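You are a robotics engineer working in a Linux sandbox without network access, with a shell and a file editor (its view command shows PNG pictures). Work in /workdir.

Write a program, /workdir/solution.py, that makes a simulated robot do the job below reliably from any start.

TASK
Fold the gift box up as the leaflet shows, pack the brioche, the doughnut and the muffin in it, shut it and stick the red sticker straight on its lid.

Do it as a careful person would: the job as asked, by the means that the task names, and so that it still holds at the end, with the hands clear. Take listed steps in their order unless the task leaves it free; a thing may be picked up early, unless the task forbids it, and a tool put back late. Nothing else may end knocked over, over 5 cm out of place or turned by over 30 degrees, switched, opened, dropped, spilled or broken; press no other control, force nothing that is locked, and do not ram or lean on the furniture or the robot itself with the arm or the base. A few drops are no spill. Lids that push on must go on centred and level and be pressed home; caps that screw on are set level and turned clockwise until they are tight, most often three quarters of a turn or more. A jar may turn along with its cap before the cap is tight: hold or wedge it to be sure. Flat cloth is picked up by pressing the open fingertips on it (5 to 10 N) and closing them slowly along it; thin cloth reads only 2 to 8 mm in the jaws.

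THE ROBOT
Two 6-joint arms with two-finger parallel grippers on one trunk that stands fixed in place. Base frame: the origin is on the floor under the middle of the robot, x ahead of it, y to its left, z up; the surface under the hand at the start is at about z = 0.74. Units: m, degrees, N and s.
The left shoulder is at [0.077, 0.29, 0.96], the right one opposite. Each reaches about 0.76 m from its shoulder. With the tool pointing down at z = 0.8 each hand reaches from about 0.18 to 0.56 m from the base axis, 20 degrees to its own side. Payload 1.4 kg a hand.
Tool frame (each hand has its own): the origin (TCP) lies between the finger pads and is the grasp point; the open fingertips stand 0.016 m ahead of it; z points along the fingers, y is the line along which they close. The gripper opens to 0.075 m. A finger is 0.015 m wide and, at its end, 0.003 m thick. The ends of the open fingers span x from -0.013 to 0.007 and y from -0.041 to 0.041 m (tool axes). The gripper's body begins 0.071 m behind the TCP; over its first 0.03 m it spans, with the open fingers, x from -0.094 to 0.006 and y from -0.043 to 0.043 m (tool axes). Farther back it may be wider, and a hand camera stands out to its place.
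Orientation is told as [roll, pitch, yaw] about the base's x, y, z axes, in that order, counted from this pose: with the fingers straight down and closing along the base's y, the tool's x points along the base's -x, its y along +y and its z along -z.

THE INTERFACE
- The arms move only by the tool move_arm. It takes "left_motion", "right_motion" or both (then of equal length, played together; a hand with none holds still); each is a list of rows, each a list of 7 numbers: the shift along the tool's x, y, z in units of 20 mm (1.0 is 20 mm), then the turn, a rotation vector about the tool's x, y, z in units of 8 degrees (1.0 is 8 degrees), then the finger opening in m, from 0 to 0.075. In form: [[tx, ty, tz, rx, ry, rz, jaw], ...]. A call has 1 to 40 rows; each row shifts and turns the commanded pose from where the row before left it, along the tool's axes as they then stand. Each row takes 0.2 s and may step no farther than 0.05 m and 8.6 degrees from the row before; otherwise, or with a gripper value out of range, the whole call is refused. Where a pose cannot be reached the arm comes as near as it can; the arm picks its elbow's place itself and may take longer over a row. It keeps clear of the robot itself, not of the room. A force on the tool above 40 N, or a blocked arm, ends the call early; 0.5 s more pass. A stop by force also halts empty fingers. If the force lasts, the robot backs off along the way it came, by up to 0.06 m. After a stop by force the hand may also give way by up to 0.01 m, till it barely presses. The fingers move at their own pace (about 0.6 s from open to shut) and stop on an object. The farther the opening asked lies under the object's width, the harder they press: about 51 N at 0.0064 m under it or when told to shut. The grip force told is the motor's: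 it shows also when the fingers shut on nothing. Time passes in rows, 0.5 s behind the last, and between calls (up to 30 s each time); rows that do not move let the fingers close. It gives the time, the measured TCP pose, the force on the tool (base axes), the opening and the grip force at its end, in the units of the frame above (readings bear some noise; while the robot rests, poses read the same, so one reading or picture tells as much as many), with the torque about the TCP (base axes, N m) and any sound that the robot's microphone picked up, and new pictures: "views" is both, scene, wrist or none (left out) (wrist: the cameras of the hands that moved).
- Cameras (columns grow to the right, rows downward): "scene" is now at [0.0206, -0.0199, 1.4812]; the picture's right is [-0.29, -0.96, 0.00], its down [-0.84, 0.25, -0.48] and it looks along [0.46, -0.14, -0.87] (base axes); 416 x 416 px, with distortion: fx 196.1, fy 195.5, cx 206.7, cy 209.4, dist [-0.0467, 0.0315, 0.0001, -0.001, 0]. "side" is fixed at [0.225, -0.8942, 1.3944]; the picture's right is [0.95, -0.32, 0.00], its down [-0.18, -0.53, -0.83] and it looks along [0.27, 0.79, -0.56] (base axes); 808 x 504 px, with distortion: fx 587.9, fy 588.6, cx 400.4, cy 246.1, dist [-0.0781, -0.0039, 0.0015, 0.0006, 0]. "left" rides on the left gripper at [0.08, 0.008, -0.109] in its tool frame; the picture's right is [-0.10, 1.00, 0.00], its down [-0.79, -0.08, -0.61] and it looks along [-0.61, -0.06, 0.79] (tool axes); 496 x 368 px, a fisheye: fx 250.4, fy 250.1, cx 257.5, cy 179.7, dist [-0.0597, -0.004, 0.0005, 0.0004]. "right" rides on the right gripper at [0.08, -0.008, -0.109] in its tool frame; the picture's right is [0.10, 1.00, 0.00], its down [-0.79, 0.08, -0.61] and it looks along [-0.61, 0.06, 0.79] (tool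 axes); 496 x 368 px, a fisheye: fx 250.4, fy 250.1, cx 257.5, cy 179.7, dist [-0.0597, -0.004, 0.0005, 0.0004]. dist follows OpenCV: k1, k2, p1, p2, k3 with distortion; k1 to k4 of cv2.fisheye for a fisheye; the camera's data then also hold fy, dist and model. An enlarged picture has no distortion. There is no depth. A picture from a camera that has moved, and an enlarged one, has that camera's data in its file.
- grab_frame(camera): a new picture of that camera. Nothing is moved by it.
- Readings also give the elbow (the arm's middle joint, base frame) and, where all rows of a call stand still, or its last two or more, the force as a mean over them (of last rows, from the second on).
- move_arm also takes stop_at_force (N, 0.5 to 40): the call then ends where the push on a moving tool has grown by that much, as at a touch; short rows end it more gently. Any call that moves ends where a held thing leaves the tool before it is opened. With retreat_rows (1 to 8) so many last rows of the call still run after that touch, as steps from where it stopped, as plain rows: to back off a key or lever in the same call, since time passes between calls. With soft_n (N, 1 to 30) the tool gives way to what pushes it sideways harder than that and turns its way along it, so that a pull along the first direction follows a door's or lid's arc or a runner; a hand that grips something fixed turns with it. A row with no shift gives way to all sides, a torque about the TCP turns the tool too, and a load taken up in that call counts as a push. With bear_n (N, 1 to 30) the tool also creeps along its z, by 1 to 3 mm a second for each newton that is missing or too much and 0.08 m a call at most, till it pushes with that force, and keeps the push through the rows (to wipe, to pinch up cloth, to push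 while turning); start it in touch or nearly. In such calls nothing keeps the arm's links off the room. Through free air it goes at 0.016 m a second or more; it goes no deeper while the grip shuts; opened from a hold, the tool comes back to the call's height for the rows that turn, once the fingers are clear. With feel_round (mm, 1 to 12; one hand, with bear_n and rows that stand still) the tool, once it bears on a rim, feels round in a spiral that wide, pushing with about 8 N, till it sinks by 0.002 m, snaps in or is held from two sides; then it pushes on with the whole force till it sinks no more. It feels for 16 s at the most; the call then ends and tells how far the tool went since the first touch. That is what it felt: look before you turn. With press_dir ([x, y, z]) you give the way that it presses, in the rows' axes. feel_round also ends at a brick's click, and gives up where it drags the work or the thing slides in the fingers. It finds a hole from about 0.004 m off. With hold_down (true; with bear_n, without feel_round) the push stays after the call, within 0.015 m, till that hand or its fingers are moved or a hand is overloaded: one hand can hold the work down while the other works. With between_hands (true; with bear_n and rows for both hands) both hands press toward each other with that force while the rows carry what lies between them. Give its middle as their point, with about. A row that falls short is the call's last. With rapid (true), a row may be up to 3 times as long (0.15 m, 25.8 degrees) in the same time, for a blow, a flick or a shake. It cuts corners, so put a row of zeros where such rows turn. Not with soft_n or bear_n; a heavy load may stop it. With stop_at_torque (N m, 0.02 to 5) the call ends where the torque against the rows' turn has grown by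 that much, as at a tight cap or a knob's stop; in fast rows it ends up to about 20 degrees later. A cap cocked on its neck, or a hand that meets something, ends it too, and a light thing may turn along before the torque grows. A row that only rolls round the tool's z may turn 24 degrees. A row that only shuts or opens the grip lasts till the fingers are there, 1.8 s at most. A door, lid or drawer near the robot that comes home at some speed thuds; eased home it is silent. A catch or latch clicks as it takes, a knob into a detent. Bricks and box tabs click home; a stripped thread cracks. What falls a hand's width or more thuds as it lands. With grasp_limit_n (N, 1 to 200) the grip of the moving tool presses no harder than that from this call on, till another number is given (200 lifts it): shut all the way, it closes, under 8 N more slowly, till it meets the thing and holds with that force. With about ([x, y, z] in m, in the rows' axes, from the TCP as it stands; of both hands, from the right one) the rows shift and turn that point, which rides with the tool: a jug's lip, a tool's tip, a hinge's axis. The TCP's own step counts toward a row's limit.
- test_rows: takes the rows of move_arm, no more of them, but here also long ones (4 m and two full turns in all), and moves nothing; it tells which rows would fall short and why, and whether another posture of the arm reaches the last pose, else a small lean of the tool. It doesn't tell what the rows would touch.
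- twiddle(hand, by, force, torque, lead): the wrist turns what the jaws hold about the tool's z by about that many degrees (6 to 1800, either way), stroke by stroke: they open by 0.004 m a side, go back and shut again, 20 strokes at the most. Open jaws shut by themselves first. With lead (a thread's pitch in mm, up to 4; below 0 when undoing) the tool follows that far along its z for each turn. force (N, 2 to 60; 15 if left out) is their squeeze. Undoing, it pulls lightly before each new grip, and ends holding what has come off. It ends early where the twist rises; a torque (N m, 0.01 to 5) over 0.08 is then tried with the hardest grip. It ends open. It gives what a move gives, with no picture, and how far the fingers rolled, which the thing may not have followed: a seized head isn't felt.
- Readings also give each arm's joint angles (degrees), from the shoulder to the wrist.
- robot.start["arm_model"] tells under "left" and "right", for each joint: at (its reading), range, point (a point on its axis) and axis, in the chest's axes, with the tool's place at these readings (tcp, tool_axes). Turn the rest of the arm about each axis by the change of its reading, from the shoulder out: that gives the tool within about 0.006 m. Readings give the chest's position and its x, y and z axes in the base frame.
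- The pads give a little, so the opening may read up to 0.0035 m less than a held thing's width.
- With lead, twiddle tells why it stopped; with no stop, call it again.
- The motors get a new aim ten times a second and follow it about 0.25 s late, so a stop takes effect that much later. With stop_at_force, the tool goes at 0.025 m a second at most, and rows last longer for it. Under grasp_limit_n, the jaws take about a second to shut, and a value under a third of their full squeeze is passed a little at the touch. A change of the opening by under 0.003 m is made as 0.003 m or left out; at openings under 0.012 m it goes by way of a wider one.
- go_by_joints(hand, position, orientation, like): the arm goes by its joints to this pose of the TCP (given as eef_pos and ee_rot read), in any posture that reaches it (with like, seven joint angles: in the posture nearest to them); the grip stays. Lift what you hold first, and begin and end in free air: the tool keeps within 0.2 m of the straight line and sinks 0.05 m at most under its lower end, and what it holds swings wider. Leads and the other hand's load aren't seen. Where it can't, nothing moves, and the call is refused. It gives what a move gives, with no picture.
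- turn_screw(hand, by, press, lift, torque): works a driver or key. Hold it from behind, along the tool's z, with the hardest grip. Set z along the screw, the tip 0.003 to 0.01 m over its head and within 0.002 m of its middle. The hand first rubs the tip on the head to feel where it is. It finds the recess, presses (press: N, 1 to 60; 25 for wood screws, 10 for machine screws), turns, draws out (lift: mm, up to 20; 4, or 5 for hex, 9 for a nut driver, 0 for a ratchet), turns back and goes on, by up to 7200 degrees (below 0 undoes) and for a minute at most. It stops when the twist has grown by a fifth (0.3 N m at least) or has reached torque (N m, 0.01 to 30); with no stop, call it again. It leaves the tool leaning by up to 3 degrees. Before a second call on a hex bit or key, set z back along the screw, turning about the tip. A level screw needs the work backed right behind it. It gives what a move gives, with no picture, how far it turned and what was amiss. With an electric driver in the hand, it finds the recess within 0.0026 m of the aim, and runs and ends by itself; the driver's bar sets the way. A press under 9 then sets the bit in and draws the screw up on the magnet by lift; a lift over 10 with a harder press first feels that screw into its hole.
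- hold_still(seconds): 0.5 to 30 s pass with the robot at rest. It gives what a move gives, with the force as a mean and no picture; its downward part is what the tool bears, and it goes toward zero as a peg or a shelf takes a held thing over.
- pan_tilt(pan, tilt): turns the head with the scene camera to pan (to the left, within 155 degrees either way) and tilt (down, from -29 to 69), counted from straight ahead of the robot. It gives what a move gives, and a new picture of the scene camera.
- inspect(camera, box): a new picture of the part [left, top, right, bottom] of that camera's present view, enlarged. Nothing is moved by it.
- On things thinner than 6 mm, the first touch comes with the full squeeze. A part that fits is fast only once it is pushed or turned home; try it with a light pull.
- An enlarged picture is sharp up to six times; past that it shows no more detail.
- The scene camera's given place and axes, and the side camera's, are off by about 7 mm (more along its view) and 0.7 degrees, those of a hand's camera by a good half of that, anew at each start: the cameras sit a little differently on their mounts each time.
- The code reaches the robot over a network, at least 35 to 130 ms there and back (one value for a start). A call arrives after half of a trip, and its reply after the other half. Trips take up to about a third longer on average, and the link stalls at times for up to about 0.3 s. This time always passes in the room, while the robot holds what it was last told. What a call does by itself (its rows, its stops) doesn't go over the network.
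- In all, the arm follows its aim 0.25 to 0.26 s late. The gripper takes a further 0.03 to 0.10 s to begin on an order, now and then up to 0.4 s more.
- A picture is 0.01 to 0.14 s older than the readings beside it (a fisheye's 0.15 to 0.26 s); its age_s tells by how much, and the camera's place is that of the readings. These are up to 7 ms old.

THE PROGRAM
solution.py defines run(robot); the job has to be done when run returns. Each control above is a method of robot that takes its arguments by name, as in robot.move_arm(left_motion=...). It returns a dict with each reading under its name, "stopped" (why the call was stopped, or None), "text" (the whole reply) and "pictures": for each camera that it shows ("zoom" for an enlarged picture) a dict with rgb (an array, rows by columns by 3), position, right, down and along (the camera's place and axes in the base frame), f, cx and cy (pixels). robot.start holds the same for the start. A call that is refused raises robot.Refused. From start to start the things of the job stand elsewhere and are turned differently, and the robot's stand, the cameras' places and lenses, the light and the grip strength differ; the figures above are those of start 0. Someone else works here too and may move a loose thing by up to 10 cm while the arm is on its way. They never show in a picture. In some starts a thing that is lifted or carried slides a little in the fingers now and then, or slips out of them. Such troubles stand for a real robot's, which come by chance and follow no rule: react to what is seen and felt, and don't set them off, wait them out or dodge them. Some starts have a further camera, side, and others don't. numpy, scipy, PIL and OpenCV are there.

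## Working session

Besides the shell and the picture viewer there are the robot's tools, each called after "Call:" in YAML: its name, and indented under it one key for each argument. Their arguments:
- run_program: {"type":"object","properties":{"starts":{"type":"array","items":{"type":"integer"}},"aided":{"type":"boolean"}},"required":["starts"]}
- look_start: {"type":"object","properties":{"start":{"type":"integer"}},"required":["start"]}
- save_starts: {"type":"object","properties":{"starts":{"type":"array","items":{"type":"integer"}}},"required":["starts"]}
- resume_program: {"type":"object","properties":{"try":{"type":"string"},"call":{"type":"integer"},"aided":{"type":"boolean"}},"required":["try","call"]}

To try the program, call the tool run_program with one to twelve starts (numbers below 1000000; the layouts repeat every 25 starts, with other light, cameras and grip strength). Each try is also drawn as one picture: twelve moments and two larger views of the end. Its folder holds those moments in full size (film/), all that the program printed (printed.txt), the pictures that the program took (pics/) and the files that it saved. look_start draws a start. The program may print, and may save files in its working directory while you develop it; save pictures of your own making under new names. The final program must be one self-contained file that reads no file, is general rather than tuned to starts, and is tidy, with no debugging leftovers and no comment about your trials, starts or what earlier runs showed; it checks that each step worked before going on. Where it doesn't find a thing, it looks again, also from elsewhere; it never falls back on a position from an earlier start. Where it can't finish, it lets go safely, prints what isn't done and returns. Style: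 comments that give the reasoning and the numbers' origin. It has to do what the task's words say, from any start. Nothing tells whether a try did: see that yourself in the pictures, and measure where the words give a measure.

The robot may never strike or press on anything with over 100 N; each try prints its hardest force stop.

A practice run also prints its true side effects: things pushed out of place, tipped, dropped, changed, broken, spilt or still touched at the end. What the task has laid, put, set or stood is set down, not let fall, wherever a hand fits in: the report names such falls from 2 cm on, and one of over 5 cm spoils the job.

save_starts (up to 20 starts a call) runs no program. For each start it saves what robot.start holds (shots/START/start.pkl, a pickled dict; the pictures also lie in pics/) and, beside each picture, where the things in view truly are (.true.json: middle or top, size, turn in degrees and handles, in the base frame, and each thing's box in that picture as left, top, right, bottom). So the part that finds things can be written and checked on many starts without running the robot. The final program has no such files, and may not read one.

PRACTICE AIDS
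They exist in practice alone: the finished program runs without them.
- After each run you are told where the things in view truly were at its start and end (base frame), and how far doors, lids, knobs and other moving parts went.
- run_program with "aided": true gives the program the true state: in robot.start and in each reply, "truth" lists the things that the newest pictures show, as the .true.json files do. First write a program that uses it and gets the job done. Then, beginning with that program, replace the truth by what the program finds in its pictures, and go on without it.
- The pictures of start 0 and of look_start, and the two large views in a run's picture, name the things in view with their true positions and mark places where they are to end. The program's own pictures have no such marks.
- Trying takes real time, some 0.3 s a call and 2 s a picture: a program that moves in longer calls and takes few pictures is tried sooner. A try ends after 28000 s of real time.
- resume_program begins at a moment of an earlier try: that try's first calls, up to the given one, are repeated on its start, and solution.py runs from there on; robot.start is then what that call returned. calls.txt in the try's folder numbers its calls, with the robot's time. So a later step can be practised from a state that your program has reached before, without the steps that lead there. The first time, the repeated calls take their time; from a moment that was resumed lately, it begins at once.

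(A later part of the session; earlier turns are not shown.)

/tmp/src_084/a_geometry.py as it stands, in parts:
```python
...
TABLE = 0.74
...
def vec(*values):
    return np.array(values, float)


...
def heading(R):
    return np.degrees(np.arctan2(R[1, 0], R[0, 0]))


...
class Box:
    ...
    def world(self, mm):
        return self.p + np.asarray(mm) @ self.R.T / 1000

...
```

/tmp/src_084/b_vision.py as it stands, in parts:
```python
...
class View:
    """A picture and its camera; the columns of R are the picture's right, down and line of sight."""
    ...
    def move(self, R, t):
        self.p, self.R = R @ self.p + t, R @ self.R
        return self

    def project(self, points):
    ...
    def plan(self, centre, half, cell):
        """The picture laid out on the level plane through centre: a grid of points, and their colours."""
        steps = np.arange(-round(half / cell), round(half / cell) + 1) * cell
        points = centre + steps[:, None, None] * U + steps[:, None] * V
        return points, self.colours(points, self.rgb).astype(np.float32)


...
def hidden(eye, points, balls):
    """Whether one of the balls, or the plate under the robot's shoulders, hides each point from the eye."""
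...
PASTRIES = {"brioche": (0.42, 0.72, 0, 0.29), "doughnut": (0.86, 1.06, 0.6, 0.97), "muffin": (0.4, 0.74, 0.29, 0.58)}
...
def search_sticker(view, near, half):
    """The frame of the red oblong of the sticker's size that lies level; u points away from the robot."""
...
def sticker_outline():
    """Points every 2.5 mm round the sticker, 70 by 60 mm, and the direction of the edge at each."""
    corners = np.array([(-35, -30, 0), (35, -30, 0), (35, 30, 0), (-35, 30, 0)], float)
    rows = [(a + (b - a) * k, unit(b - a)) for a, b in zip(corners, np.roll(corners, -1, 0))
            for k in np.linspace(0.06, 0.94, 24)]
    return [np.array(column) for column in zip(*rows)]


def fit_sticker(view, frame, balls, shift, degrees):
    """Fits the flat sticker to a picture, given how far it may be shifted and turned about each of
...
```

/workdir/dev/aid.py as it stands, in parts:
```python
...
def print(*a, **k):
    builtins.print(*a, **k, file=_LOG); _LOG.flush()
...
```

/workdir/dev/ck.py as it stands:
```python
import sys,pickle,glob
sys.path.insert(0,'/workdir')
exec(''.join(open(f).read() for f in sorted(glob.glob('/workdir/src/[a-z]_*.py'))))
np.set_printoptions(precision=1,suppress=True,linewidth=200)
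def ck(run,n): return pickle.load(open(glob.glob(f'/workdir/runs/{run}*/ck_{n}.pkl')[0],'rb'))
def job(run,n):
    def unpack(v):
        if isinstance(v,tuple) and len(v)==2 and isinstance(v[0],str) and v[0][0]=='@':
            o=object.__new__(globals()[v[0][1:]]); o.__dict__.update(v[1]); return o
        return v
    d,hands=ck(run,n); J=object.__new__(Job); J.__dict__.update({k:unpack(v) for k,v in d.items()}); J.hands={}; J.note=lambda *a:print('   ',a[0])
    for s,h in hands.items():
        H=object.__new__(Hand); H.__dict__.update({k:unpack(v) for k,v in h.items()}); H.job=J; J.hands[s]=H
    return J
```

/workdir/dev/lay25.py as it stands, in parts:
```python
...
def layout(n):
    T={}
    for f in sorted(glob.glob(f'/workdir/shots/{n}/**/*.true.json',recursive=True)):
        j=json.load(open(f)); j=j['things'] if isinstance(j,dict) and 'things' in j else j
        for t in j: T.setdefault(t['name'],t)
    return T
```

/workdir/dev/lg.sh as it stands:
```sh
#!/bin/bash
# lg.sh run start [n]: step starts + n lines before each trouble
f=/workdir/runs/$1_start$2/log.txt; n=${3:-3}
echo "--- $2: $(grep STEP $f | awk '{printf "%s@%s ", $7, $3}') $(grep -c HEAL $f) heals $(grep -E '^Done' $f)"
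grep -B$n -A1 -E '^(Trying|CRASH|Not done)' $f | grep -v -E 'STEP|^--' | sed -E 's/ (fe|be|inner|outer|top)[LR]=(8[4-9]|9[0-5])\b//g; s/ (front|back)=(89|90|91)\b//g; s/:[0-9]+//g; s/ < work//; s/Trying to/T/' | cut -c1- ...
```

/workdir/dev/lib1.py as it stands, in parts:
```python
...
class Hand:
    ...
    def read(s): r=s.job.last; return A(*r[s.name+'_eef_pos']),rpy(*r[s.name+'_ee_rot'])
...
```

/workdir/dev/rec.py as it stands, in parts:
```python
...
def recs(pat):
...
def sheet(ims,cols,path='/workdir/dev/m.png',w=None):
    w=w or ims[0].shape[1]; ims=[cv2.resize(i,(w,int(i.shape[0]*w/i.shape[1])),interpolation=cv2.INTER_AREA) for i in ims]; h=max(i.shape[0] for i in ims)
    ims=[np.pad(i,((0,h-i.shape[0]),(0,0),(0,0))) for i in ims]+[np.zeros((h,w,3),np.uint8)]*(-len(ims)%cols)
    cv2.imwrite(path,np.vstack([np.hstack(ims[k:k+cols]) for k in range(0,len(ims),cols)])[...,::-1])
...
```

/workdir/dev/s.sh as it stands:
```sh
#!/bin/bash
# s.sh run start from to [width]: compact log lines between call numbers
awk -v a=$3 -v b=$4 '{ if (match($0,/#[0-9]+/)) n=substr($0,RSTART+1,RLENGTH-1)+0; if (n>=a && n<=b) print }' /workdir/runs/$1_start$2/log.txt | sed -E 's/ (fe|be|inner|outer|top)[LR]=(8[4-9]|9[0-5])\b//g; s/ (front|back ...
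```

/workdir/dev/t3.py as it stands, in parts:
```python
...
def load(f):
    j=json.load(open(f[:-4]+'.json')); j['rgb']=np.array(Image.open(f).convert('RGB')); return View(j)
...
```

```bash
cd /workdir; for s in 26 31 32 33 38 40 30 36 37 44 45 49; do dev/lg.sh 084 $s 1 170; done
```

```text
--- 26: 0@0s 0@21s 0@37s 0@54s  0 heals 
T find the things: the head camera does not find the sticker.
   at find_sticker < get_bearings 
T find the things: the head camera does not find the sticker.
   at find_sticker < get_bearings 
T find the things: the head camera does not find the sticker.
   at find_sticker < get_bearings 
--- 31: 0@0s 1@30s 2@247s 3@378s 4@676s 4@759s 4@759s 4@759s  0 heals 
#501   muffin score 0.51 off[272 -368]
T pack the pastries: the left hand cannot reach.
   at travel < grasp < take < pack < pack_pastries
#506 759s station [387.5 129.5] 16 cost 0.4 free 0.4  
T pack the pastries: the left hand cannot reach.
   at travel < grasp < take < pack < pack_pastries
#510 759s station [387.5 129.5] 16 cost 0.4 free 0.4  
T pack the pastries: the left hand cannot reach.
   at travel < grasp < take < pack < pack_pastries
--- 32: 0@0s 1@26s 2@157s 3@300s 4@595s 5@702s 6@786s 7@880s  0 heals Done.
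--- 33: 0@0s 1@29s 2@169s 2@282s 2@416s 3@506s 4@811s 5@928s 6@1015s 7@1113s  0 heals Done.
#180   look right share 0.00 d [0 0 0] [0 0 0] sd [14.5 15.4 12.8] 
T raise the back wall: the right camera does not find the box in its place.
   at look < approach < slide < slide_to < raise_back front=64
#267   !! ['stopped in row 10 (right hand): the force on the tool passed its limit at 40 N (the readings are from after the stop); the commanded pose is now the measured 
T raise the back wall: an arm stopped: stopped in row 10 (right hand): the force on the tool passed its limit at 40 N (the readings are from after the stop); the commande
   at send < move < move < set_front < raise_back back=70
--- 38: 0@0s 1@28s 2@156s 3@300s 4@617s 5@722s 6@806s 7@902s 7@979s  0 heals Done.
#653   look left share 0.46 d [15 -21 -1] [-2 1 3] sd [1.7 1.7 1.9] 
T stick the sticker on: the left camera does not find the box in its place.
   at look < approach < place_sticker < label lid=91 tuck=88 wingL=95 wingR=95
--- 40: 0@0s 1@19s 1@118s 1@118s 1@118s  0 heals 
#76   !! ['stopped in row 6 (right hand): the force on the tool passed its limit at 40 N (the readings are from after the stop); the commanded pose is now the measured on
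T raise the front wall: an arm stopped: stopped in row 6 (right hand): the force on the tool passed its limit at 40 N (the readings are from after the stop); the commande
   at send < move < move < lift_front < raise_front front=25
#85 118s spots [[-5.0, 146.0], [-5.0, -205.0]] -46  
T raise the front wall: the left hand cannot reach.
   at travel < approach < slide < slide_to < raise_front front=25
#89 118s spots [[-5.0, 146.0], [-5.0, -205.0]] -46  
T raise the front wall: the left hand cannot reach.
   at travel < approach < slide < slide_to < raise_front front=25
--- 30: 0@0s 1@28s 2@307s 3@566s 3@587s 3@613s 3@635s  0 heals 
#369 566s station [330. 100.] 15 cost 4.8 free 4.8  
T build the side walls: the left hand does not have the card.
   at check_grip < pinch < hold < move_box < clamp < prepare_side < build_side < build_sides front=37 back=72
#386   look right share 0.83 d [14 -5 0] [0 0 3] sd [1.  0.5 0.8] front=48(47)
T build the side walls: the right hand does not have the card.
   at check_grip < pinch < hold < move_box < clamp < prepare_side < build_side < build_sides front=47 back=71
#403   look left share 0.86 d [2 0 -1] [0 0 0] sd [1.1 0.7 1.3] front=96(47)
T build the side walls: the left hand does not have the card.
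   at check_grip < pinch < hold < move_box < clamp < prepare_side < build_side < build_sides front=47 back=71
--- 36: 0@0s 1@30s 2@183s 3@326s 4@622s 5@778s 6@863s 7@956s  0 heals Done.
--- 37: 0@0s 1@32s 1@100s 2@306s 2@487s 3@655s 4@968s 4@1111s 4@1182s 4@1254s  0 heals 
#78   !! ["left hand out of reach, approached as far as the arm can: row 1 (row 1: the arm would meet the robot's body; short by 0.047 m and 3.0 degrees)"]
T raise the front wall: an arm stopped: left hand out of reach, approached as far as the arm can: row 1 (row 1: the arm would meet the robot's body; short by 0.047 m and 
   at send < move < move < move < move < move < travel < grasp < take < put_aside < make_room < slide_to < raise_front 
#325 472s taken doughnut -15 5 err[1 -2 -1] w=34.0 F[0 1 0] box[0 0 1] 1 t0 | doughn inhand[8 -1 -10] onbox[301 -47 15] tNone 
T raise the back wall: the left hand cannot reach.
   at joints_for < rows_to < move < move < put_aside < make_room < slide_to < raise_back front=68
#751   brioche score 0.26 off[-195 -217]
T pack the pastries: not in the box: brioche.
   at pack_pastries
#806   brioche score 0.22 off[-196 -216]
T pack the pastries: not in the box: brioche.
   at pack_pastries
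#861   brioche score 0.24 off[-194 -215]
T pack the pastries: not in the box: brioche.
   at pack_pastries
--- 44: 0@0s 1@29s 1@147s 2@225s 3@438s 4@745s 4@872s 4@909s 4@949s  0 heals 
#103   !! ['stopped in row 8 (left hand): the force on the tool passed its limit at 40 N (the readings are from after the stop); the commanded pose is now the measured on
T raise the front wall: an arm stopped: stopped in row 8 (left hand): the force on the tool passed its limit at 40 N (the readings are from after the stop); the commanded
   at send < move < move < lift_front < raise_front front=12
#614   !! ["left hand out of reach, approached as far as the arm can: row 6 (row 6: the arm would meet the robot's body; short by 0.031 m and 4.0 degrees)"]
T pack the pastries: an arm stopped: left hand out of reach, approached as far as the arm can: row 6 (row 6: the arm would meet the robot's body; short by 0.031 m and 4.0
   at send < move < move < travel < grasp < take < pack < pack_pastries
#643   doughnut score 0.38 off[-386 18]
T pack the pastries: the left hand cannot reach.
   at travel < grasp < take < pack < pack_pastries
#676   !! ["left hand out of reach, approached as far as the arm can: row 1 (row 1: the arm would meet the robot's body; short by 0.01 m and 4.0 degrees)"]
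T pack the pastries: an arm stopped: left hand out of reach, approached as far as the arm can: row 1 (row 1: the arm would meet the robot's body; short by 0.01 m and 4.0 
   at send < move < move < move < move < move < move < move < move < travel < grasp < take < pack < pack_pastries
--- 45: 0@0s 1@30s 2@295s 3@470s 4@774s 4@825s 5@954s 6@1090s 7@1188s  1 heals Done.
#489   !! ['left hand out of reach, approached as far as the arm can: row 1 (row 1: the arm would meet the other arm; short by 0.025 m and 2.0 degrees)']
T pack the pastries: an arm stopped: left hand out of reach, approached as far as the arm can: row 1 (row 1: the arm would meet the other arm; short by 0.025 m and 2.0 de
   at send < move < move < move < put_aside < make_room < pack_pastries
--- 49: 0@0s 1@29s 1@372s 1@734s 2@1163s 3@1289s 4@1586s 5@1701s 6@1786s 6@1854s 7@1932s  2 heals Done.
#229 361s put err[9 1 7] w=34.4 F[-1 0 6] box[0 1 1] 1 t0 | brioch inhand[12 -19 -20] onbox[-55 235 8] tNone 
T raise the front wall: a pastry clings to the blank.
   at clear_blank < raise_front 
#459   brioche score 0.55 off[-11 1]
T raise the front wall: a pastry clings to the blank.
   at clear_blank < raise_front 
#1197   !! ['right hand out of reach, approached as far as the arm can: row 1 (row 1: joint 4 at its end (1 is at the shoulder); short by 0.021 m and 4.0 degrees)']
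T shut the lid: an arm stopped: right hand out of reach, approached as far as the arm can: row 1 (row 1: joint 4 at its end (1 is at the shoulder); short by 0.021 m and 4
   at send < move < move < travel < approach < tuck_in < shut tuck=45 wingL=95 wingR=95
```

```bash
cd /workdir && sed -n '/^def search_box/,$p' src/b_vision.py; ls runs/084_start26/pics | head -40 | tr '\n' ' '
```

```text
def search_box(view, shapes, balls, turns, half):
    """Each shape of the box, shifted and turned so that it covers as much pink and as little else
    as it can. The best comes first."""
    cell, side, place = 0.006, 60, shapes[0].p
    points, rgb = view.plan(place, half + cell * side, cell)
    pink = np.where(hidden(view.p, points, balls) | (rgb.sum(-1) == 0), 0, 2 * is_pink(rgb) - 1).astype(np.float32)

    def cover(box, angle):
        rays = place + (box.surface() - place) @ rot(W, angle).T - view.p
        shadow = view.p + rays * (TABLE - view.p[2]) / rays[:, 2:] - place
        template = np.zeros((2 * side + 1,) * 2, np.float32)
        template[tuple(np.clip(np.round(shadow[:, :2] / cell).astype(int) + side, 0, 2 * side).T)] = 1
        match = cv2.matchTemplate(pink, cv2.morphologyEx(template, cv2.MORPH_CLOSE, np.ones((3, 3))), cv2.TM_CCORR)
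        row, column = np.unravel_index(match.argmax(), match.shape)
        return -match.max(), Box(rot(W, angle) @ box.R, points[row + side, column + side], box.angles)

    found = [min((cover(box, angle) for angle in turns), key=itemgetter(0)) for box in shapes]
    return [box for _, box in sorted(found, key=itemgetter(0))]


# Green over red and blue over red, each from and to. The card has about 0.77 and 0.8, the table 1.25 and 1.
PASTRIES = {"brioche": (0.42, 0.72, 0, 0.29), "doughnut": (0.86, 1.06, 0.6, 0.97), "muffin": (0.4, 0.74, 0.29, 0.58)}


def find_pastry(view, name, near, half, possible=None):
    """Where a round patch of the pastry's colour is, 50 mm across, and how clearly it stands out.
    possible tells of points whether a pastry can be seen there."""
    points, rgb = view.plan(near, half + 0.04, 0.002)
    r, g, b = np.moveaxis(cv2.GaussianBlur(rgb, (0, 0), 1), -1, 0)
    g_low, g_high, b_low, b_high = PASTRIES[name]
    mask = (g > g_low * r) & (g < g_high * r) & (b > b_low * r) & (b < b_high * r)
    if name == "doughnut":
        # The robot's own parts can have its hue, but are darker.
        mask &= g > 0.9 * np.median(g)
    if possible:
        mask[mask] = possible(points[mask])
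    radius = np.hypot(*np.mgrid[-20:21, -20:21]) * 2
    disc, ring = radius < 20, (radius > 32) & (radius < 41)
    score = cv2.filter2D(mask.astype(np.float32), -1, disc / disc.sum() - 2 * ring / ring.sum())[20:-20, 20:-20]
    place = points[20:-20, 20:-20][np.unravel_index(score.argmax(), score.shape)]
    for _ in range(2 * int(score.max() > 0)):
        place = points[mask & (np.linalg.norm(points - place, axis=-1) < 0.033)].mean(0)
    return place, score.max()


def map_table(view):
    """The green table's near and left edges, and points on the leaflets that stand on it."""
    points, rgb = view.plan(vec(0.55, -0.05, TABLE), 0.55, 0.005)
    r, g, b = np.moveaxis(rgb, -1, 0)
    green = is_green(rgb)
    level = np.median(g[green])
    green = cv2.morphologyEx((green & (g > 0.55 * level)).astype(np.uint8), cv2.MORPH_OPEN, np.ones((3, 3))) > 0
    # In some light the robot's plate looks green, too.
    green &= points[..., 0] > PLATE_FRONT - 0.008
    # The table's front face is green too, and shows as 10 mm more of it.
    near, left = np.percentile(points[green, 0], 0.3) + 0.008, np.percentile(points[green, 1], 99.7)
    white = (np.minimum(r, b) > 0.68 * g) & (g > 0.88 * r) & (g > 1.45 * level)
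    white = cv2.morphologyEx(white.astype(np.uint8), cv2.MORPH_CLOSE, np.ones((3, 3)))
    _, labels, stats, _ = cv2.connectedComponentsWithStats(white)
    paper = (labels > 0) & (stats[labels, 4] > 500) & (points[..., 0] > near + 0.2)
    columns = np.flatnonzero(paper.any(0))[::3]
    foot = points[paper.argmax(0)[columns], columns]
    # A leaflet leans back by half its height.
    return near, left, (foot[:, None] + np.arange(0, 0.26, 0.02)[:, None] * vec(0.5, 0, 1)).reshape(-1, 3)


def map_clutter(sights, sticker, edge):
    """Points on whatever stands to the right of the feeder, taken to be as tall as the packets, 160 mm.
    Each sight is a view and the arms that hide some of it."""
    seen = bare = False
    for view, (centres, radii) in sights:
        points, rgb = view.plan(vec(0.45, -0.6, TABLE), 0.36, 0.006)
        seen |= ~hidden(view.p, points, (np.vstack([centres, sticker.world((45, 0, -35))]), np.r_[radii + 0.015, 0.105]))
        bare |= is_green(cv2.GaussianBlur(rgb, (0, 0), 0.7))
    taken = seen & ~bare & (points[..., 0] > edge + 0.015) & (points[..., 1] < sticker.p[1] - 0.08)
    taken = cv2.morphologyEx(taken.astype(np.uint8), cv2.MORPH_OPEN, np.ones((3, 3))) > 0
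    return (points[::3, ::3][taken[::3, ::3], None] + np.arange(0, 0.17, 0.02)[:, None] * W).reshape(-1, 3)


def redness(rgb):
    """About 0.6 on the sticker, 0.2 to 0.35 on the pink card, and 0 on whatever is white or grey."""
    r, g, b = np.moveaxis(rgb.astype(np.float32), -1, 0)
    return (r - np.maximum(g, b)) / (r + 15)


def search_sticker(view, near, half):
    """The frame of the red oblong of the sticker's size that lies level; u points away from the robot."""
    points, rgb = view.plan(near, half, 0.001)
    red = cv2.morphologyEx((redness(rgb) > 0.42) & (rgb[..., 2] > 0.75 * rgb[..., 1]) * np.uint8(1), cv2.MORPH_CLOSE, np.ones((7, 7)))
    found = []
    for contour in cv2.findContours(red, cv2.RETR_EXTERNAL, cv2.CHAIN_APPROX_NONE)[0]:
        (column, row), sides, angle = cv2.minAreaRect(contour)
        yaw = (45 - angle) % 90 - 45
        found.append((np.abs(np.sort(sides) - (60, 70)).max(), Box(rot(W, yaw), points[round(row), round(column)])))
    miss, frame = min(found, key=lambda pair: pair[0], default=(99, None))
    return frame if miss < 12 else None


def sticker_outline():
    """Points every 2.5 mm round the sticker, 70 by 60 mm, and the direction of the edge at each."""
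    corners = np.array([(-35, -30, 0), (35, -30, 0), (35, 30, 0), (-35, 30, 0)], float)
    rows = [(a + (b - a) * k, unit(b - a)) for a, b in zip(corners, np.roll(corners, -1, 0))
            for k in np.linspace(0.06, 0.94, 24)]
    return [np.array(column) for column in zip(*rows)]


def fit_sticker(view, frame, balls, shift, degrees):
    """Fits the flat sticker to a picture, given how far it may be shifted and turned about each of
    its axes. Returns its frame, and the share of its edges in view that were found in place."""
    at, along = sticker_outline()
    red = cv2.GaussianBlur(redness(view.rgb), (0, 0), 0.7)
    prior = np.diag(1 / np.r_[np.multiply(shift, np.ones(3)), np.radians(degrees) * np.ones(3)]**2)
    x, fitted = np.zeros(6), frame
    for reach in (0.016, 0.01, 0.006, 0.003):
        points = fitted.world(at)
        across = unit(np.cross(points - view.p, along @ fitted.R.T))
        across *= np.sign(np.sum(across * (points - fitted.p), 1))[:, None]
        offsets = np.arange(-reach - 0.001, reach + 0.0011, 0.00025)
        line = view.colours(points[:, None] + offsets[:, None] * across[:, None], red)
        drop = np.where(line[:, :-8] > 0.38, np.maximum(line[:, :-8] - line[:, 8:] - 0.08, 0), 0)
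        # The print makes edges too, so the outermost one counts.
        last = drop.shape[1] - 1 - np.argmax(drop[:, ::-1] > 0.03, 1)
        drop *= np.abs(np.arange(drop.shape[1]) - last[:, None] + 4) <= 5
        seen = ~hidden(view.p, points, balls)
        found = seen & (drop.max(1) > 0.03)
        if found.sum() < 15:
            return frame, 0
        target = points + across * (drop @ offsets[4:-4] / (drop.sum(1) + 1e-9))[:, None]
        for _ in range(5):
            points = fitted.world(at)
            miss = np.sum((points - target) * across, 1)
            J = np.hstack([across @ frame.R, np.cross(points - fitted.p, across) @ frame.R])
            weight = found / (1 + (miss / (reach / 4))**2) / 0.001**2
            x -= np.linalg.solve(prior + J.T @ (J * weight[:, None]), J.T @ (weight * miss) + prior @ x)
            fitted = Box(frame.R @ turn(x[3:]), frame.p + frame.R @ x[:3])
    return fitted, np.mean((found & (np.abs(miss) < 0.001))[seen])
000_left.json 000_left.png 000_right.json 000_right.png 000_scene.json 000_scene.png 000_side.json 000_side.png 001_scene.json 001_scene.png 004_zoom.json 004_zoom.png 005_zoom.json 005_zoom.png 006_zoom.json 006_zoom.png 007_zoom.json 007_zoom.png 008_zoom.json 008_zoom.png 009_zoom.json 009_zoom.png 012_zoom.json 012_zoom.png 013_zoom.json 013_zoom.png 015_zoom.json 015_zoom.png 016_zoom.json 016_zoom.png 017_zoom.json 017_zoom.png 018_zoom.json 018_zoom.png 026_scene.json 026_scene.png 027_zoom.json 027_zoom.png 028_zoom.json 028_zoom.png 
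```

```bash
cd /workdir && python3 -c "
exec(open('dev/rec.py').read())
sheet([cv2.imread(f'runs/084_start26/pics/{n}_zoom.png')[...,::-1] for n in ('012','013','015','016','017','018')],3,w=400)"
```

```text
(no output)
```

View /workdir/dev/m.png

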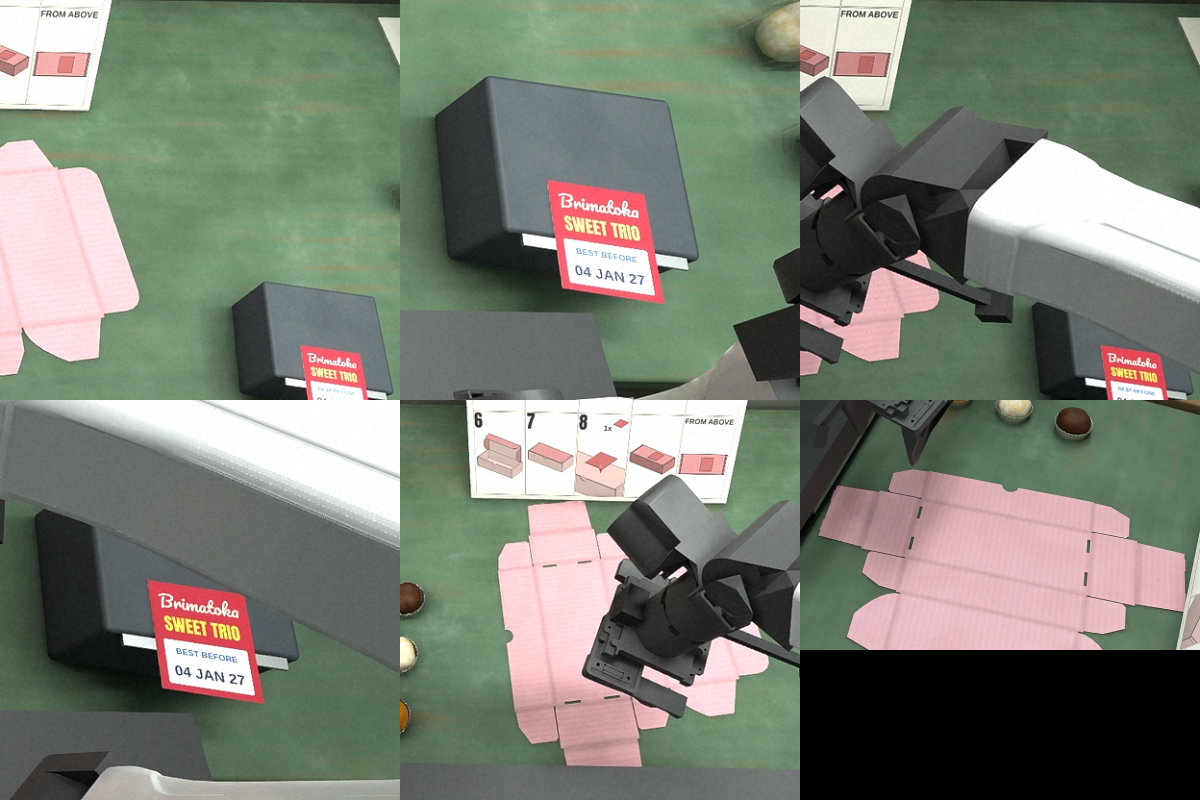

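```bash
cd /workdir && cat > /tmp/a.py <<'E'
exec(open('/workdir/dev/rec.py').read())
import json
def pic(run,name):
    d=json.load(open(f'/workdir/runs/{run}/pics/{name}.json')); d['rgb']=np.ascontiguousarray(cv2.imread(f'/workdir/runs/{run}/pics/{name}.png')[...,::-1]); return View(d)
J=job('084_start26',25) if glob.glob('/workdir/runs/084_start26/ck_25.pkl') else None
print(sorted(glob.glob('/workdir/runs/084_start26/ck_*')))
np.set_printoptions(precision=3)
none=(np.array([[0,0,5.]]),np.array([.01]))
v=pic('084_start26','012_zoom').move(*J.head_mount); f=search_sticker(v,vec(.4,-.38,TABLE+.075),.3); print(f.p,heading(f.R))
v=pic('084_start26','013_zoom').move(*J.head_mount); g,s=fit_sticker(v,f,none,(.005,.005,.002),(1,1,4)); print(g.p,heading(g.R),s, hidden(v.p,g.world(sticker_outline()[0]),none).mean())
for n in range(25):
    pass
E
python3 /tmp/a.py; cat dev/lay25.py | head -20; python3 -c "
exec(open('/workdir/dev/ck.py').read()); exec(open('/workdir/dev/lay25.py').read())
print([(n,[round(x,2) for x in layout(n)['red sticker']['centre'][:2]]) for n in range(25)])"
```

```text
['/workdir/runs/084_start26/ck_0.pkl', '/workdir/runs/084_start26/ck_15.pkl', '/workdir/runs/084_start26/ck_22.pkl', '/workdir/runs/084_start26/ck_35.pkl', '/workdir/runs/084_start26/ck_42.pkl', '/workdir/runs/084_start26/ck_55.pkl', '/workdir/runs/084_start26/ck_62.pkl']
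import json,glob
def layout(n):
    T={}
    for f in sorted(glob.glob(f'/workdir/shots/{n}/**/*.true.json',recursive=True)):
        j=json.load(open(f)); j=j['things'] if isinstance(j,dict) and 'things' in j else j
        for t in j: T.setdefault(t['name'],t)
    return T
[(0, [0.41, -0.46]), (1, [0.22, -0.48]), (2, [0.23, -0.38]), (3, [0.28, -0.38]), (4, [0.27, -0.43]), (5, [0.4, -0.4]), (6, [0.5, -0.35]), (7, [0.43, -0.41]), (8, [0.47, -0.39]), (9, [0.47, -0.35]), (10, [0.53, -0.26]), (11, [0.47, -0.47]), (12, [0.37, -0.49]), (13, [0.33, -0.45]), (14, [0.52, -0.26]), (15, [0.35, -0.51]), (16, [0.31, -0.35]), (17, [0.5, -0.32]), (18, [0.47, -0.45]), (19, [0.3, -0.38]), (20, [0.27, -0.36]), (21, [0.53, -0.35]), (22, [0.5, -0.39]), (23, [0.35, -0.28]), (24, [0.57, -0.36])]Traceback (most recent call last):
  File "/tmp/a.py", line 9, in <module>
    v=pic('084_start26','012_zoom').move(*J.head_mount); f=search_sticker(v,vec(.4,-.38,TABLE+.075),.3); print(f.p,heading(f.R))
                                          ^^^^^^^^^^^^
AttributeError: 'NoneType' object has no attribute 'head_mount'
```

```bash
cd /workdir && sed -i "s/^J=job.*/J=job('084_start26',22)/" /tmp/a.py && python3 /tmp/a.py | tail -2; dev/s.sh 084 31 470 512 150; dev/s.sh 084 37 640 760 150 | head -40
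```

```text
[ 0.215 -0.478  0.815] -8.880659103393555
[ 0.209 -0.477  0.814] -9.050332330825974 1.0 0.3645833333333333
471 put err[1 1 0] w=33.8 F[-1 1 0] box[0 0 1] 0 | brioch inhand[-2 -3 -3] onbox[-7 -68 20] tNone 
473 packed err[0 2 -6] w=58.0 F[0 -1 0] box[-2 -9 1] 1 | brioch inhand[1 -13 -66] onbox[-6 -68 19] tNone 
#475 muffin score 0.51 off[271 -367]
#484 doughnut score 0.67 off[7 0]
489 taken doughnut -15 0 err[1 0 -2] w=32.7 F[0 -1 0] box[0 0 1] -0 | doughn inhand[-7 1 0] onbox[291 50 19] tNone 
497 put err[-1 1 0] w=32.5 F[0 -1 1] box[0 0 1] -0 | doughn inhand[-4 -2 -2] onbox[-10 -13 20] tNone 
499 packed err[0 2 -6] w=57.6 F[0 0 -1] box[0 0 1] -0 | doughn inhand[-5 -3 -65] onbox[-11 -12 20] tNone 
#501 muffin score 0.51 off[272 -368]
Trying to pack the pastries: the left hand cannot reach.
 at travel:870 < grasp:1425 < take:1450 < pack:2156 < pack_pastries:2177
== #504 759s real 1412s STEP 4 pack the pastries try 1
#506 muffin score 0.51 off[272 -368]
506 station [387.5 129.5] 16 cost 0.4 free 0.4 
Trying to pack the pastries: the left hand cannot reach.
 at travel:870 < grasp:1425 < take:1450 < pack:2156 < pack_pastries:2177
== #508 759s real 1416s STEP 4 pack the pastries try 2
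#510 muffin score 0.51 off[272 -368]
510 station [387.5 129.5] 16 cost 0.4 free 0.4 
Trying to pack the pastries: the left hand cannot reach.
 at travel:870 < grasp:1425 < take:1450 < pack:2156 < pack_pastries:2177
== #512 759s real 1420s STEP 4 pack the pastries try 3
== END #512 759s real 1420s
 click, click']
640 rocked -15 15 err[6 -4 -1] w=11.2 F[0 -6 4] box[0 0 1] 1 back=88
645 rest err[1 -7 -5] w=26.4 F[0 0 0] box[0 0 1] 1 back=88
== #647 968s real 1692s STEP 4 pack the pastries try 0
#649 muffin score 0.68 off[2 -2]
#649 brioche score 0.00 off[-573 -536]
#649 doughnut score 0.62 off[111 -187]
#650 brioche score 0.00 off[-793 -756]
650 station [426. 0.] 7 cost 4.6 free 4.6 
650 station [426. 0.] 7 cost 4.6 free 4.6 
653 carried [426. 0.] 7 err[1 0 -2] w=1.2 F[0 1 1] box[1 -2 1] -0
#661 brioche score 0.28 off[17 61]
#664 brioche score 0.27 off[27 57]
#668 brioche score 0.53 off[31 59]
670 taken brioche 0 0 err[0 0 -2] w=34.0 F[0 0 1] box[0 0 1] -0 | brioch inhand[-32 -60 -2] onbox[211 135 17] tNone 
681 put err[0 2 -3] w=34.0 F[-1 1 2] box[0 0 1] -0 | muffin inhand[8 -3 1] onbox[3 -68 20] tNone 
683 packed err[-1 3 -10] w=58.0 F[-1 0 -1] box[-4 -8 1] 3 | brioch inhand[191 223 -64] onbox[222 131 17] tNone 
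#685 brioche score 0.00 off[-572 -534]
#686 brioche score 0.00 off[-792 -754]
#690 brioche score 0.06 off[-196 -209]
#693 brioche score 0.00 off[-462 -415]
#696 brioche score 0.22 off[-196 -213]
709 taken doughnut -15 0 err[0 1 -1] w=32.8 F[0 0 0] box[0 0 1] 0 | doughn inhand[15 -5 -5] onbox[194 182 15] tNone 
716 put err[2 2 0] w=32.4 F[-2 2 2] box[0 0 1] 0 | doughn inhand[16 2 -6] onbox[13 -7 17] tNone 
718 packed err[1 0 -9] w=57.6 F[1 -1 0] box[0 0 1] 0 | doughn inhand[15 5 -65] onbox[12 -6 17] tNone 
#720 brioche score 0.00 off[-572 -535]
#721 brioche score 0.00 off[-792 -755]
#725 brioche score 0.08 off[-197 -213]
#728 brioche score 0.00 off[-462 -415]
#731 brioche score 0.26 off[-196 -216]
#735 brioche score 0.06 off[-196 -212]
#738 brioche score 0.00 off[-462 -415]
#741 brioche score 0.24 off[-194 -214]
#745 brioche score 0.06 off[-197 -213]
#748 brioche score 0.00 off[-462 -415]
#751 brioche score 0.26 off[-195 -217]
Trying to pack the pastries: not in the box: brioche.
 at pack_pastries:2181
== #754 1111s real 1872s STEP 4 pack the pastries try 1
#756 brioche score 0.00 off[-572 -535]
```

```bash
cd /workdir && cat > /tmp/a.py <<'E'
exec(open('/workdir/dev/rec.py').read())
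ims=[]
for run,cs in (('084_start37',(649,661,664,668,696)),('084_start31',(475,))):
  seen=set()
  for r in recs(run):
    if r['kind'] in PASTRIES and r['count'] in cs and r['count'] not in seen and r['kind']==('brioche' if '37' in run else 'muffin'):
        seen.add(r['count']); v=r['view']; im=v.rgb.copy(); p=v.project(r['place']); cv2.circle(im,(int(p[0]),int(p[1])),14,(0,255,255),2); ims.append(im)
sheet(ims,3,w=496)
E
python3 /tmp/a.py
```

```text
(no output)
```

View /workdir/dev/m.png

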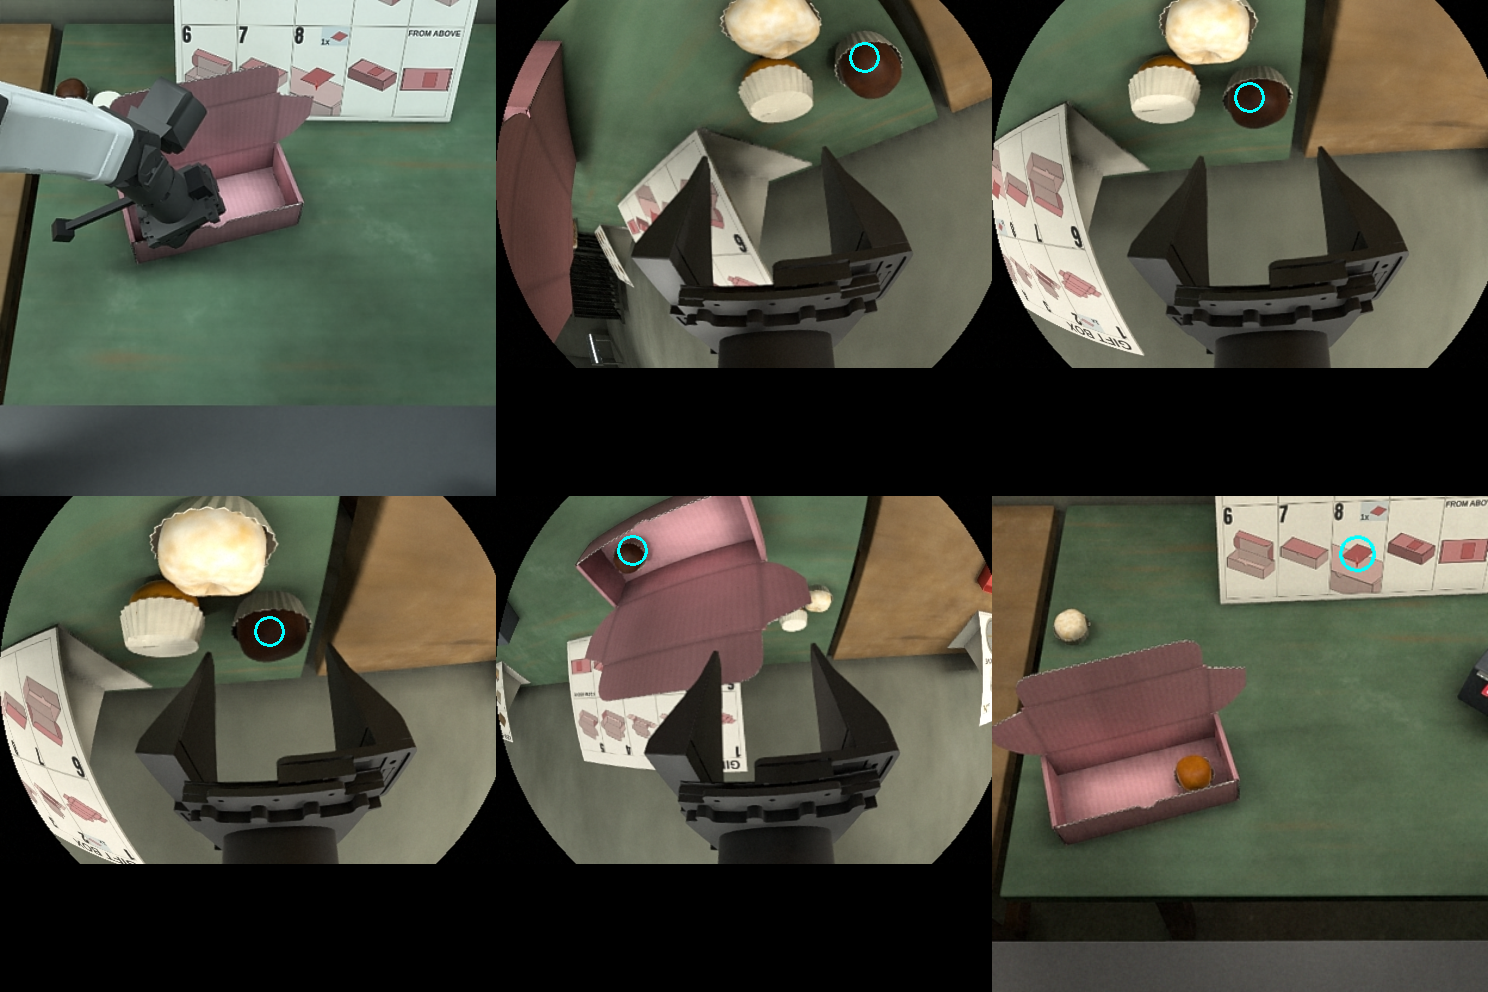

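```bash
cd /workdir && dev/s.sh 084 37 25 400 175 | grep -E "taken|put|station|Trying|score|!!|slid|spots|STEP" | cut -c1-175
```

```text
== #28 32s real 36s STEP 1 raise the front wall try 0
30 station [318. 120.] 15 cost 21.1 free 8.3 
40 taken muffin -15 0 err[0 1 -1] w=34.0 F[0 0 0] box[0 0 1] -0 | muffin inhand[1 1 -2] onbox[194 248 18] tNone 
45 put err[1 0 1] w=33.6 F[0 0 0] box[0 0 1] -0 | muffin inhand[-3 6 -4] onbox[450 274 18] tNone 
61 taken doughnut 30 0 err[1 -1 0] w=32.4 F[0 1 0] box[0 0 1] -0 | doughn inhand[-11 -1 -3] onbox[108 265 18] tNone 
69 put err[3 1 1] w=32.4 F[-3 2 1] box[0 0 1] -0 | doughn inhand[-14 4 -5] onbox[386 238 17] tNone 
#75 !! ["left hand out of reach, approached as far as the arm can: row 7 (row 7: the arm would meet the robot's body; short by 0.012 m and 2.0 degrees)"]
#76 !! ["left hand out of reach, approached as far as the arm can: row 1 (row 1: the arm would meet the robot's body; short by 0.012 m and 2.0 degrees)"]
#77 !! ["left hand out of reach, approached as far as the arm can: row 1 (row 1: the arm would meet the robot's body; short by 0.012 m and 2.0 degrees)"]
#78 !! ["left hand out of reach, approached as far as the arm can: row 1 (row 1: the arm would meet the robot's body; short by 0.047 m and 3.0 degrees)"]
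Trying to raise the front wall: an arm stopped: left hand out of reach, approached as far as the arm can: row 1 (row 1: the arm would meet the robot's body; short by 0.047 m a
 at send:1088 < move:1056 < move:1063 < move:1063 < move:1063 < move:834 < travel:903 < grasp:1425 < take:1450 < put_aside:1523 < make_room:1566 < slide_to:1722 < raise_front:
== #81 100s real 130s STEP 1 raise the front wall try 1
83 station [ 318. -100.] 53 cost 13.5 free 8.3 
83 spots [[164.0, 130.0], [-1.0, -203.0]] 18 
94 slid err[-3 3 -3] w=0.0 F[0 -3 7] box[-18 4 1] -8 
96 station [318. -80.] 53 cost 10.4 free 6.3 
96 spots [[166.0, 130.0], [-2.0, -203.0]] 18 
112 slid err[1 0 0] w=0.0 F[-1 -3 6] box[-8 -2 1] -2 
114 station [315.1 -87.2] 51 cost 4.7 free 4.7 
162 station [318.9 -83.2] 51 cost 7.9 free 5.9 
== #198 306s real 383s STEP 2 raise the back wall try 0
199 station [294. 100.] 22 cost 27.1 free 7.7 
212 taken brioche -75 5 err[1 0 -1] w=32.8 F[-1 0 0] box[0 0 1] 0 | brioch inhand[-1 0 -7] onbox[88 207 18] tNone 
219 put err[1 -1 2] w=32.8 F[1 1 0] box[0 0 1] 0 | brioch inhand[-4 1 -8] onbox[351 6 20] tNone 
235 taken brioche -45 0 err[0 -1 -3] w=33.6 F[1 0 0] box[0 0 1] 0 | brioch inhand[-4 3 -1] onbox[351 5 17] tNone 
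239 put err[-1 1 -2] w=33.6 F[-1 4 1] box[0 0 1] 0 | brioch inhand[-7 6 -1] onbox[298 -109 18] tNone 
244 spots [[165.0, 130.0], [-2.0, -203.0]] 18 
260 slid err[12 -3 0] w=0.0 F[-4 1 6] box[-3 -28 1] 4 front=68
262 station [282. 100.] 22 cost 9.7 free 4.7 
276 taken brioche -45 5 err[0 -1 -4] w=32.8 F[0 0 0] box[0 0 1] 0 | brioch inhand[1 -2 -4] onbox[278 -117 18] tNone 
281 put err[-1 1 -2] w=32.8 F[-2 2 1] box[0 0 1] 0 | brioch inhand[2 -5 -4] onbox[287 5 20] tNone 
298 taken brioche -60 5 err[-1 0 -5] w=32.4 F[-1 0 0] box[0 0 1] 1 | brioch inhand[0 0 -4] onbox[281 6 17] tNone 
305 put err[1 -3 5] w=32.4 F[1 -1 1] box[0 0 1] 1 | brioch inhand[1 1 1] onbox[294 -50 32] tNone 
#309 brioche score 0.00 off[-568 -445]
#310 brioche score 0.00 off[-788 -665]
325 taken doughnut -15 5 err[1 -2 -1] w=34.0 F[0 1 0] box[0 0 1] 1 | doughn inhand[8 -1 -10] onbox[301 -47 15] tNone 
Trying to raise the back wall: the left hand cannot reach.
 at joints_for:791 < rows_to:825 < move:1045 < move:834 < put_aside:1524 < make_room:1566 < slide_to:1722 < raise_back:1886 front=68
332 put err[1 0 0] w=34.0 F[0 0 0] box[0 0 1] 1 | doughn inhand[9 -1 -11] onbox[301 -46 15] tNone 
== #339 487s real 657s STEP 2 raise the back wall try 1
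340 station [282. 80.] 22 cost 8.7 free 4.8 
#343 brioche score 0.39 off[25 140]
#346 brioche score 0.28 off[-3 12]
#349 brioche score 0.42 off[1 7]
#356 brioche score 0.37 off[1 8]
361 taken brioche -30 0 err[-1 -1 4] w=33.2 F[-2 0 2] box[0 0 1] 1 | brioch inhand[0 0 -5] onbox[282 -141 20] tNone 
369 put err[1 1 -1] w=32.8 F[0 -1 1] box[0 0 1] 1 | brioch inhand[2 -1 -1] onbox[314 -76 19] tNone 
#373 brioche score 0.00 off[-573 -535]
#374 brioche score 0.00 off[-793 -755]
375 spots [[164.0, 129.0], [-2.0, -204.0]] 18 
388 slid err[-5 1 1] w=0.0 F[2 0 7] box[1 -6 1] 2 front=68
390 station [282.2 76.3] 24 cost 5.4 free 4.0 
```

```bash
cd /workdir && dev/s.sh 084 44 25 690 175 | grep -E "taken|put |Trying|score|meet|STEP|carried" | cut -c1-150 | head -60
```

```text
== #26 29s real 32s STEP 1 raise the front wall try 0
Trying to raise the front wall: an arm stopped: stopped in row 8 (left hand): the force on the tool passed its limit at 40 N (the readings are from af
== #110 147s real 193s STEP 1 raise the front wall try 1
== #160 225s real 297s STEP 2 raise the back wall try 0
175 taken muffin 15 5 err[4 -3 1] w=34.2 F[1 0 0] box[0 0 1] 1 | muffin inhand[-4 -2 -9] onbox[209 166 18] tNone 
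183 put err[4 -2 1] w=34.2 F[2 -1 1] box[0 0 1] 1 | muffin inhand[-5 -2 -10] onbox[399 143 17] tNone 
202 taken doughnut -15 0 err[3 -3 -3] w=33.0 F[0 1 0] box[0 0 1] 1 | doughn inhand[-2 2 0] onbox[134 216 18] tNone 
210 put err[2 0 1] w=33.0 F[-1 0 0] box[0 0 1] 1 | doughn inhand[-2 3 -1] onbox[324 194 21] tNone 
229 taken brioche -90 5 err[3 -2 -6] w=33.0 F[0 -1 0] box[0 0 1] 1 | brioch inhand[-4 1 -2] onbox[58 264 18] tNone 
237 put err[3 -2 -8] w=33.0 F[-1 0 2] box[0 0 1] 1 | brioch inhand[-2 1 -2] onbox[53 353 16] tNone 
294 carried [390. -40.] 38 err[3 -12 9] w=1.8 F[0 0 1] box[53 -9 64] 0 t85 front=4 back=80 lid=5 wingL=3
305 carried [390. -40.] 30 err[2 -3 -4] w=1.2 F[-1 -1 0] box[57 -5 54] 0 t80 front=23 back=80
== #317 438s real 645s STEP 3 build the side walls try 0
331 carried [378. -40.] 22 err[3 -7 2] w=1.5 F[1 -1 1] box[1 -1 2] 0 front=86 back=63
351 carried [510. 40.] 15 err[6 -4 6] w=1.5 F[0 2 0] box[3 3 4] 0 t2 front=83 back=74
437 carried [438. 180.] 7 err[0 0 0] w=1.2 F[0 0 0] box[0 -3 2] 0 t1 back=87
== #525 745s real 1372s STEP 4 pack the pastries try 0
#527 muffin score 0.15 off[16 3]
#527 doughnut score 0.27 off[183 -241]
#528 muffin score 0.50 off[-315 -670]
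#528 doughnut score 0.28 off[184 -240]
530 carried [426. 140.] 7 err[1 0 -1] w=1.2 F[1 2 2] box[-1 6 2] 0 t1
549 taken brioche -90 0 err[5 1 -7] w=57.9 F[1 2 7] box[0 0 1] 0 | brioch inhand[-8 -3 3] onbox[-155 142 17] tNone 
560 put err[5 -3 2] w=32.4 F[-1 0 0] box[0 0 1] 0 | doughn inhand[131 191 -7] onbox[156 101 18] tNone 
#564 doughnut score 0.25 off[183 -242]
#565 doughnut score 0.26 off[185 -240]
580 taken brioche -90 0 err[3 0 -4] w=58.2 F[0 3 11] box[0 0 1] 0 | brioch inhand[-1 -3 0] onbox[-150 153 17] tNone 
591 put err[5 -4 1] w=32.7 F[0 0 0] box[0 0 1] 0 | doughn inhand[131 201 -5] onbox[160 107 18] tNone 
#595 brioche score 0.31 off[12 10]
#595 doughnut score 0.67 off[-294 8]
#596 brioche score 0.30 off[13 13]
#600 brioche score 0.30 off[18 13]
#603 brioche score 0.00 off[-90 -482]
#606 brioche score 0.04 off[180 25]
#609 brioche score 0.00 off[70 -482]
#613 doughnut score 0.47 off[-400 51]
#614 !! ["left hand out of reach, approached as far as the arm can: row 6 (row 6: the arm would meet the robot's body; short by 0.031 m and 4.0 degree
Trying to pack the pastries: an arm stopped: left hand out of reach, approached as far as the arm can: row 6 (row 6: the arm would meet the robot's bo
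== #621 872s real 1511s STEP 4 pack the pastries try 1
#623 brioche score 0.30 off[12 10]
#623 doughnut score 0.68 off[-294 9]
#624 brioche score 0.29 off[13 14]
#627 brioche score 0.30 off[18 14]
#630 brioche score 0.00 off[-90 -482]
#633 brioche score 0.01 off[171 26]
#636 brioche score 0.00 off[70 -482]
#640 doughnut score 0.54 off[-378 -82]
#643 doughnut score 0.38 off[-386 18]
Trying to pack the pastries: the left hand cannot reach.
== #650 909s real 1548s STEP 4 pack the pastries try 2
#652 brioche score 0.32 off[12 11]
#652 doughnut score 0.68 off[-294 9]
#653 brioche score 0.29 off[13 14]
#656 brioche score 0.32 off[17 14]
#659 brioche score 0.00 off[-90 -482]
#662 brioche score 0.01 off[189 24]
#665 brioche score 0.00 off[70 -482]
#669 doughnut score 0.53 off[-410 48]
#670 !! ["left hand out of reach, approached as far as the arm can: row 3 (row 3: the arm would meet the robot's body; short by 0.013 m and 3.0 degree
#671 !! ["left hand out of reach, approached as far as the arm can: row 1 (row 1: the arm would meet the robot's body; short by 0.01 m and 4.0 degrees
```

```bash
cd /workdir && cat > /tmp/a.py <<'E'
exec(open('/workdir/dev/rec.py').read())
ims=[]
for run in ('084_start37','084_start31','084_start30','084_start49','084_start44','084_start33'):
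  for r in recs(run):
    if r['kind']=='map':
        v=r['view']; pts,rgb=v.plan(vec(.45,.35,TABLE),.4,.002); im=np.ascontiguousarray(rgb[::-1,::-1].astype(np.uint8))
        for x in np.arange(.1,.85,.1):
            for y in np.arange(0,.75,.1): cv2.circle(im,(int((.75-y)/.002),int((.85-x)/.002)),1,(255,0,255) if abs(y-.5)>.01 and abs(x-.4)>.01 else (0,255,255),-1)
        ims.append(im); print(run,round(r['edge'],3)); break
sheet(ims,3)
E
python3 /tmp/a.py; python3 -c "
exec(open('/workdir/dev/ck.py').read()); exec(open('/workdir/dev/lay25.py').read())
names=set()
for n in range(25):
    T=layout(n); b=T['brioche']['centre']
    o=[(k,t['centre'],t.get('size')) for k,t in T.items() if t['centre'][1]>b[1]+.1 and 'gift' not in k]
    print(n,round(b[0]-.095,2),round(b[1]+.105,2),o)
" | cut -c1-200
```

```text
084_start37 0.178
084_start31 0.248
084_start30 0.188
084_start49 0.348
084_start44 0.203
084_start33 0.218Traceback (most recent call last):
  File "<string>", line 6, in <module>
    o=[(k,t['centre'],t.get('size')) for k,t in T.items() if t['centre'][1]>b[1]+.1 and 'gift' not in k]
                                                             ~^^^^^^^^^^
KeyError: 'centre'
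```

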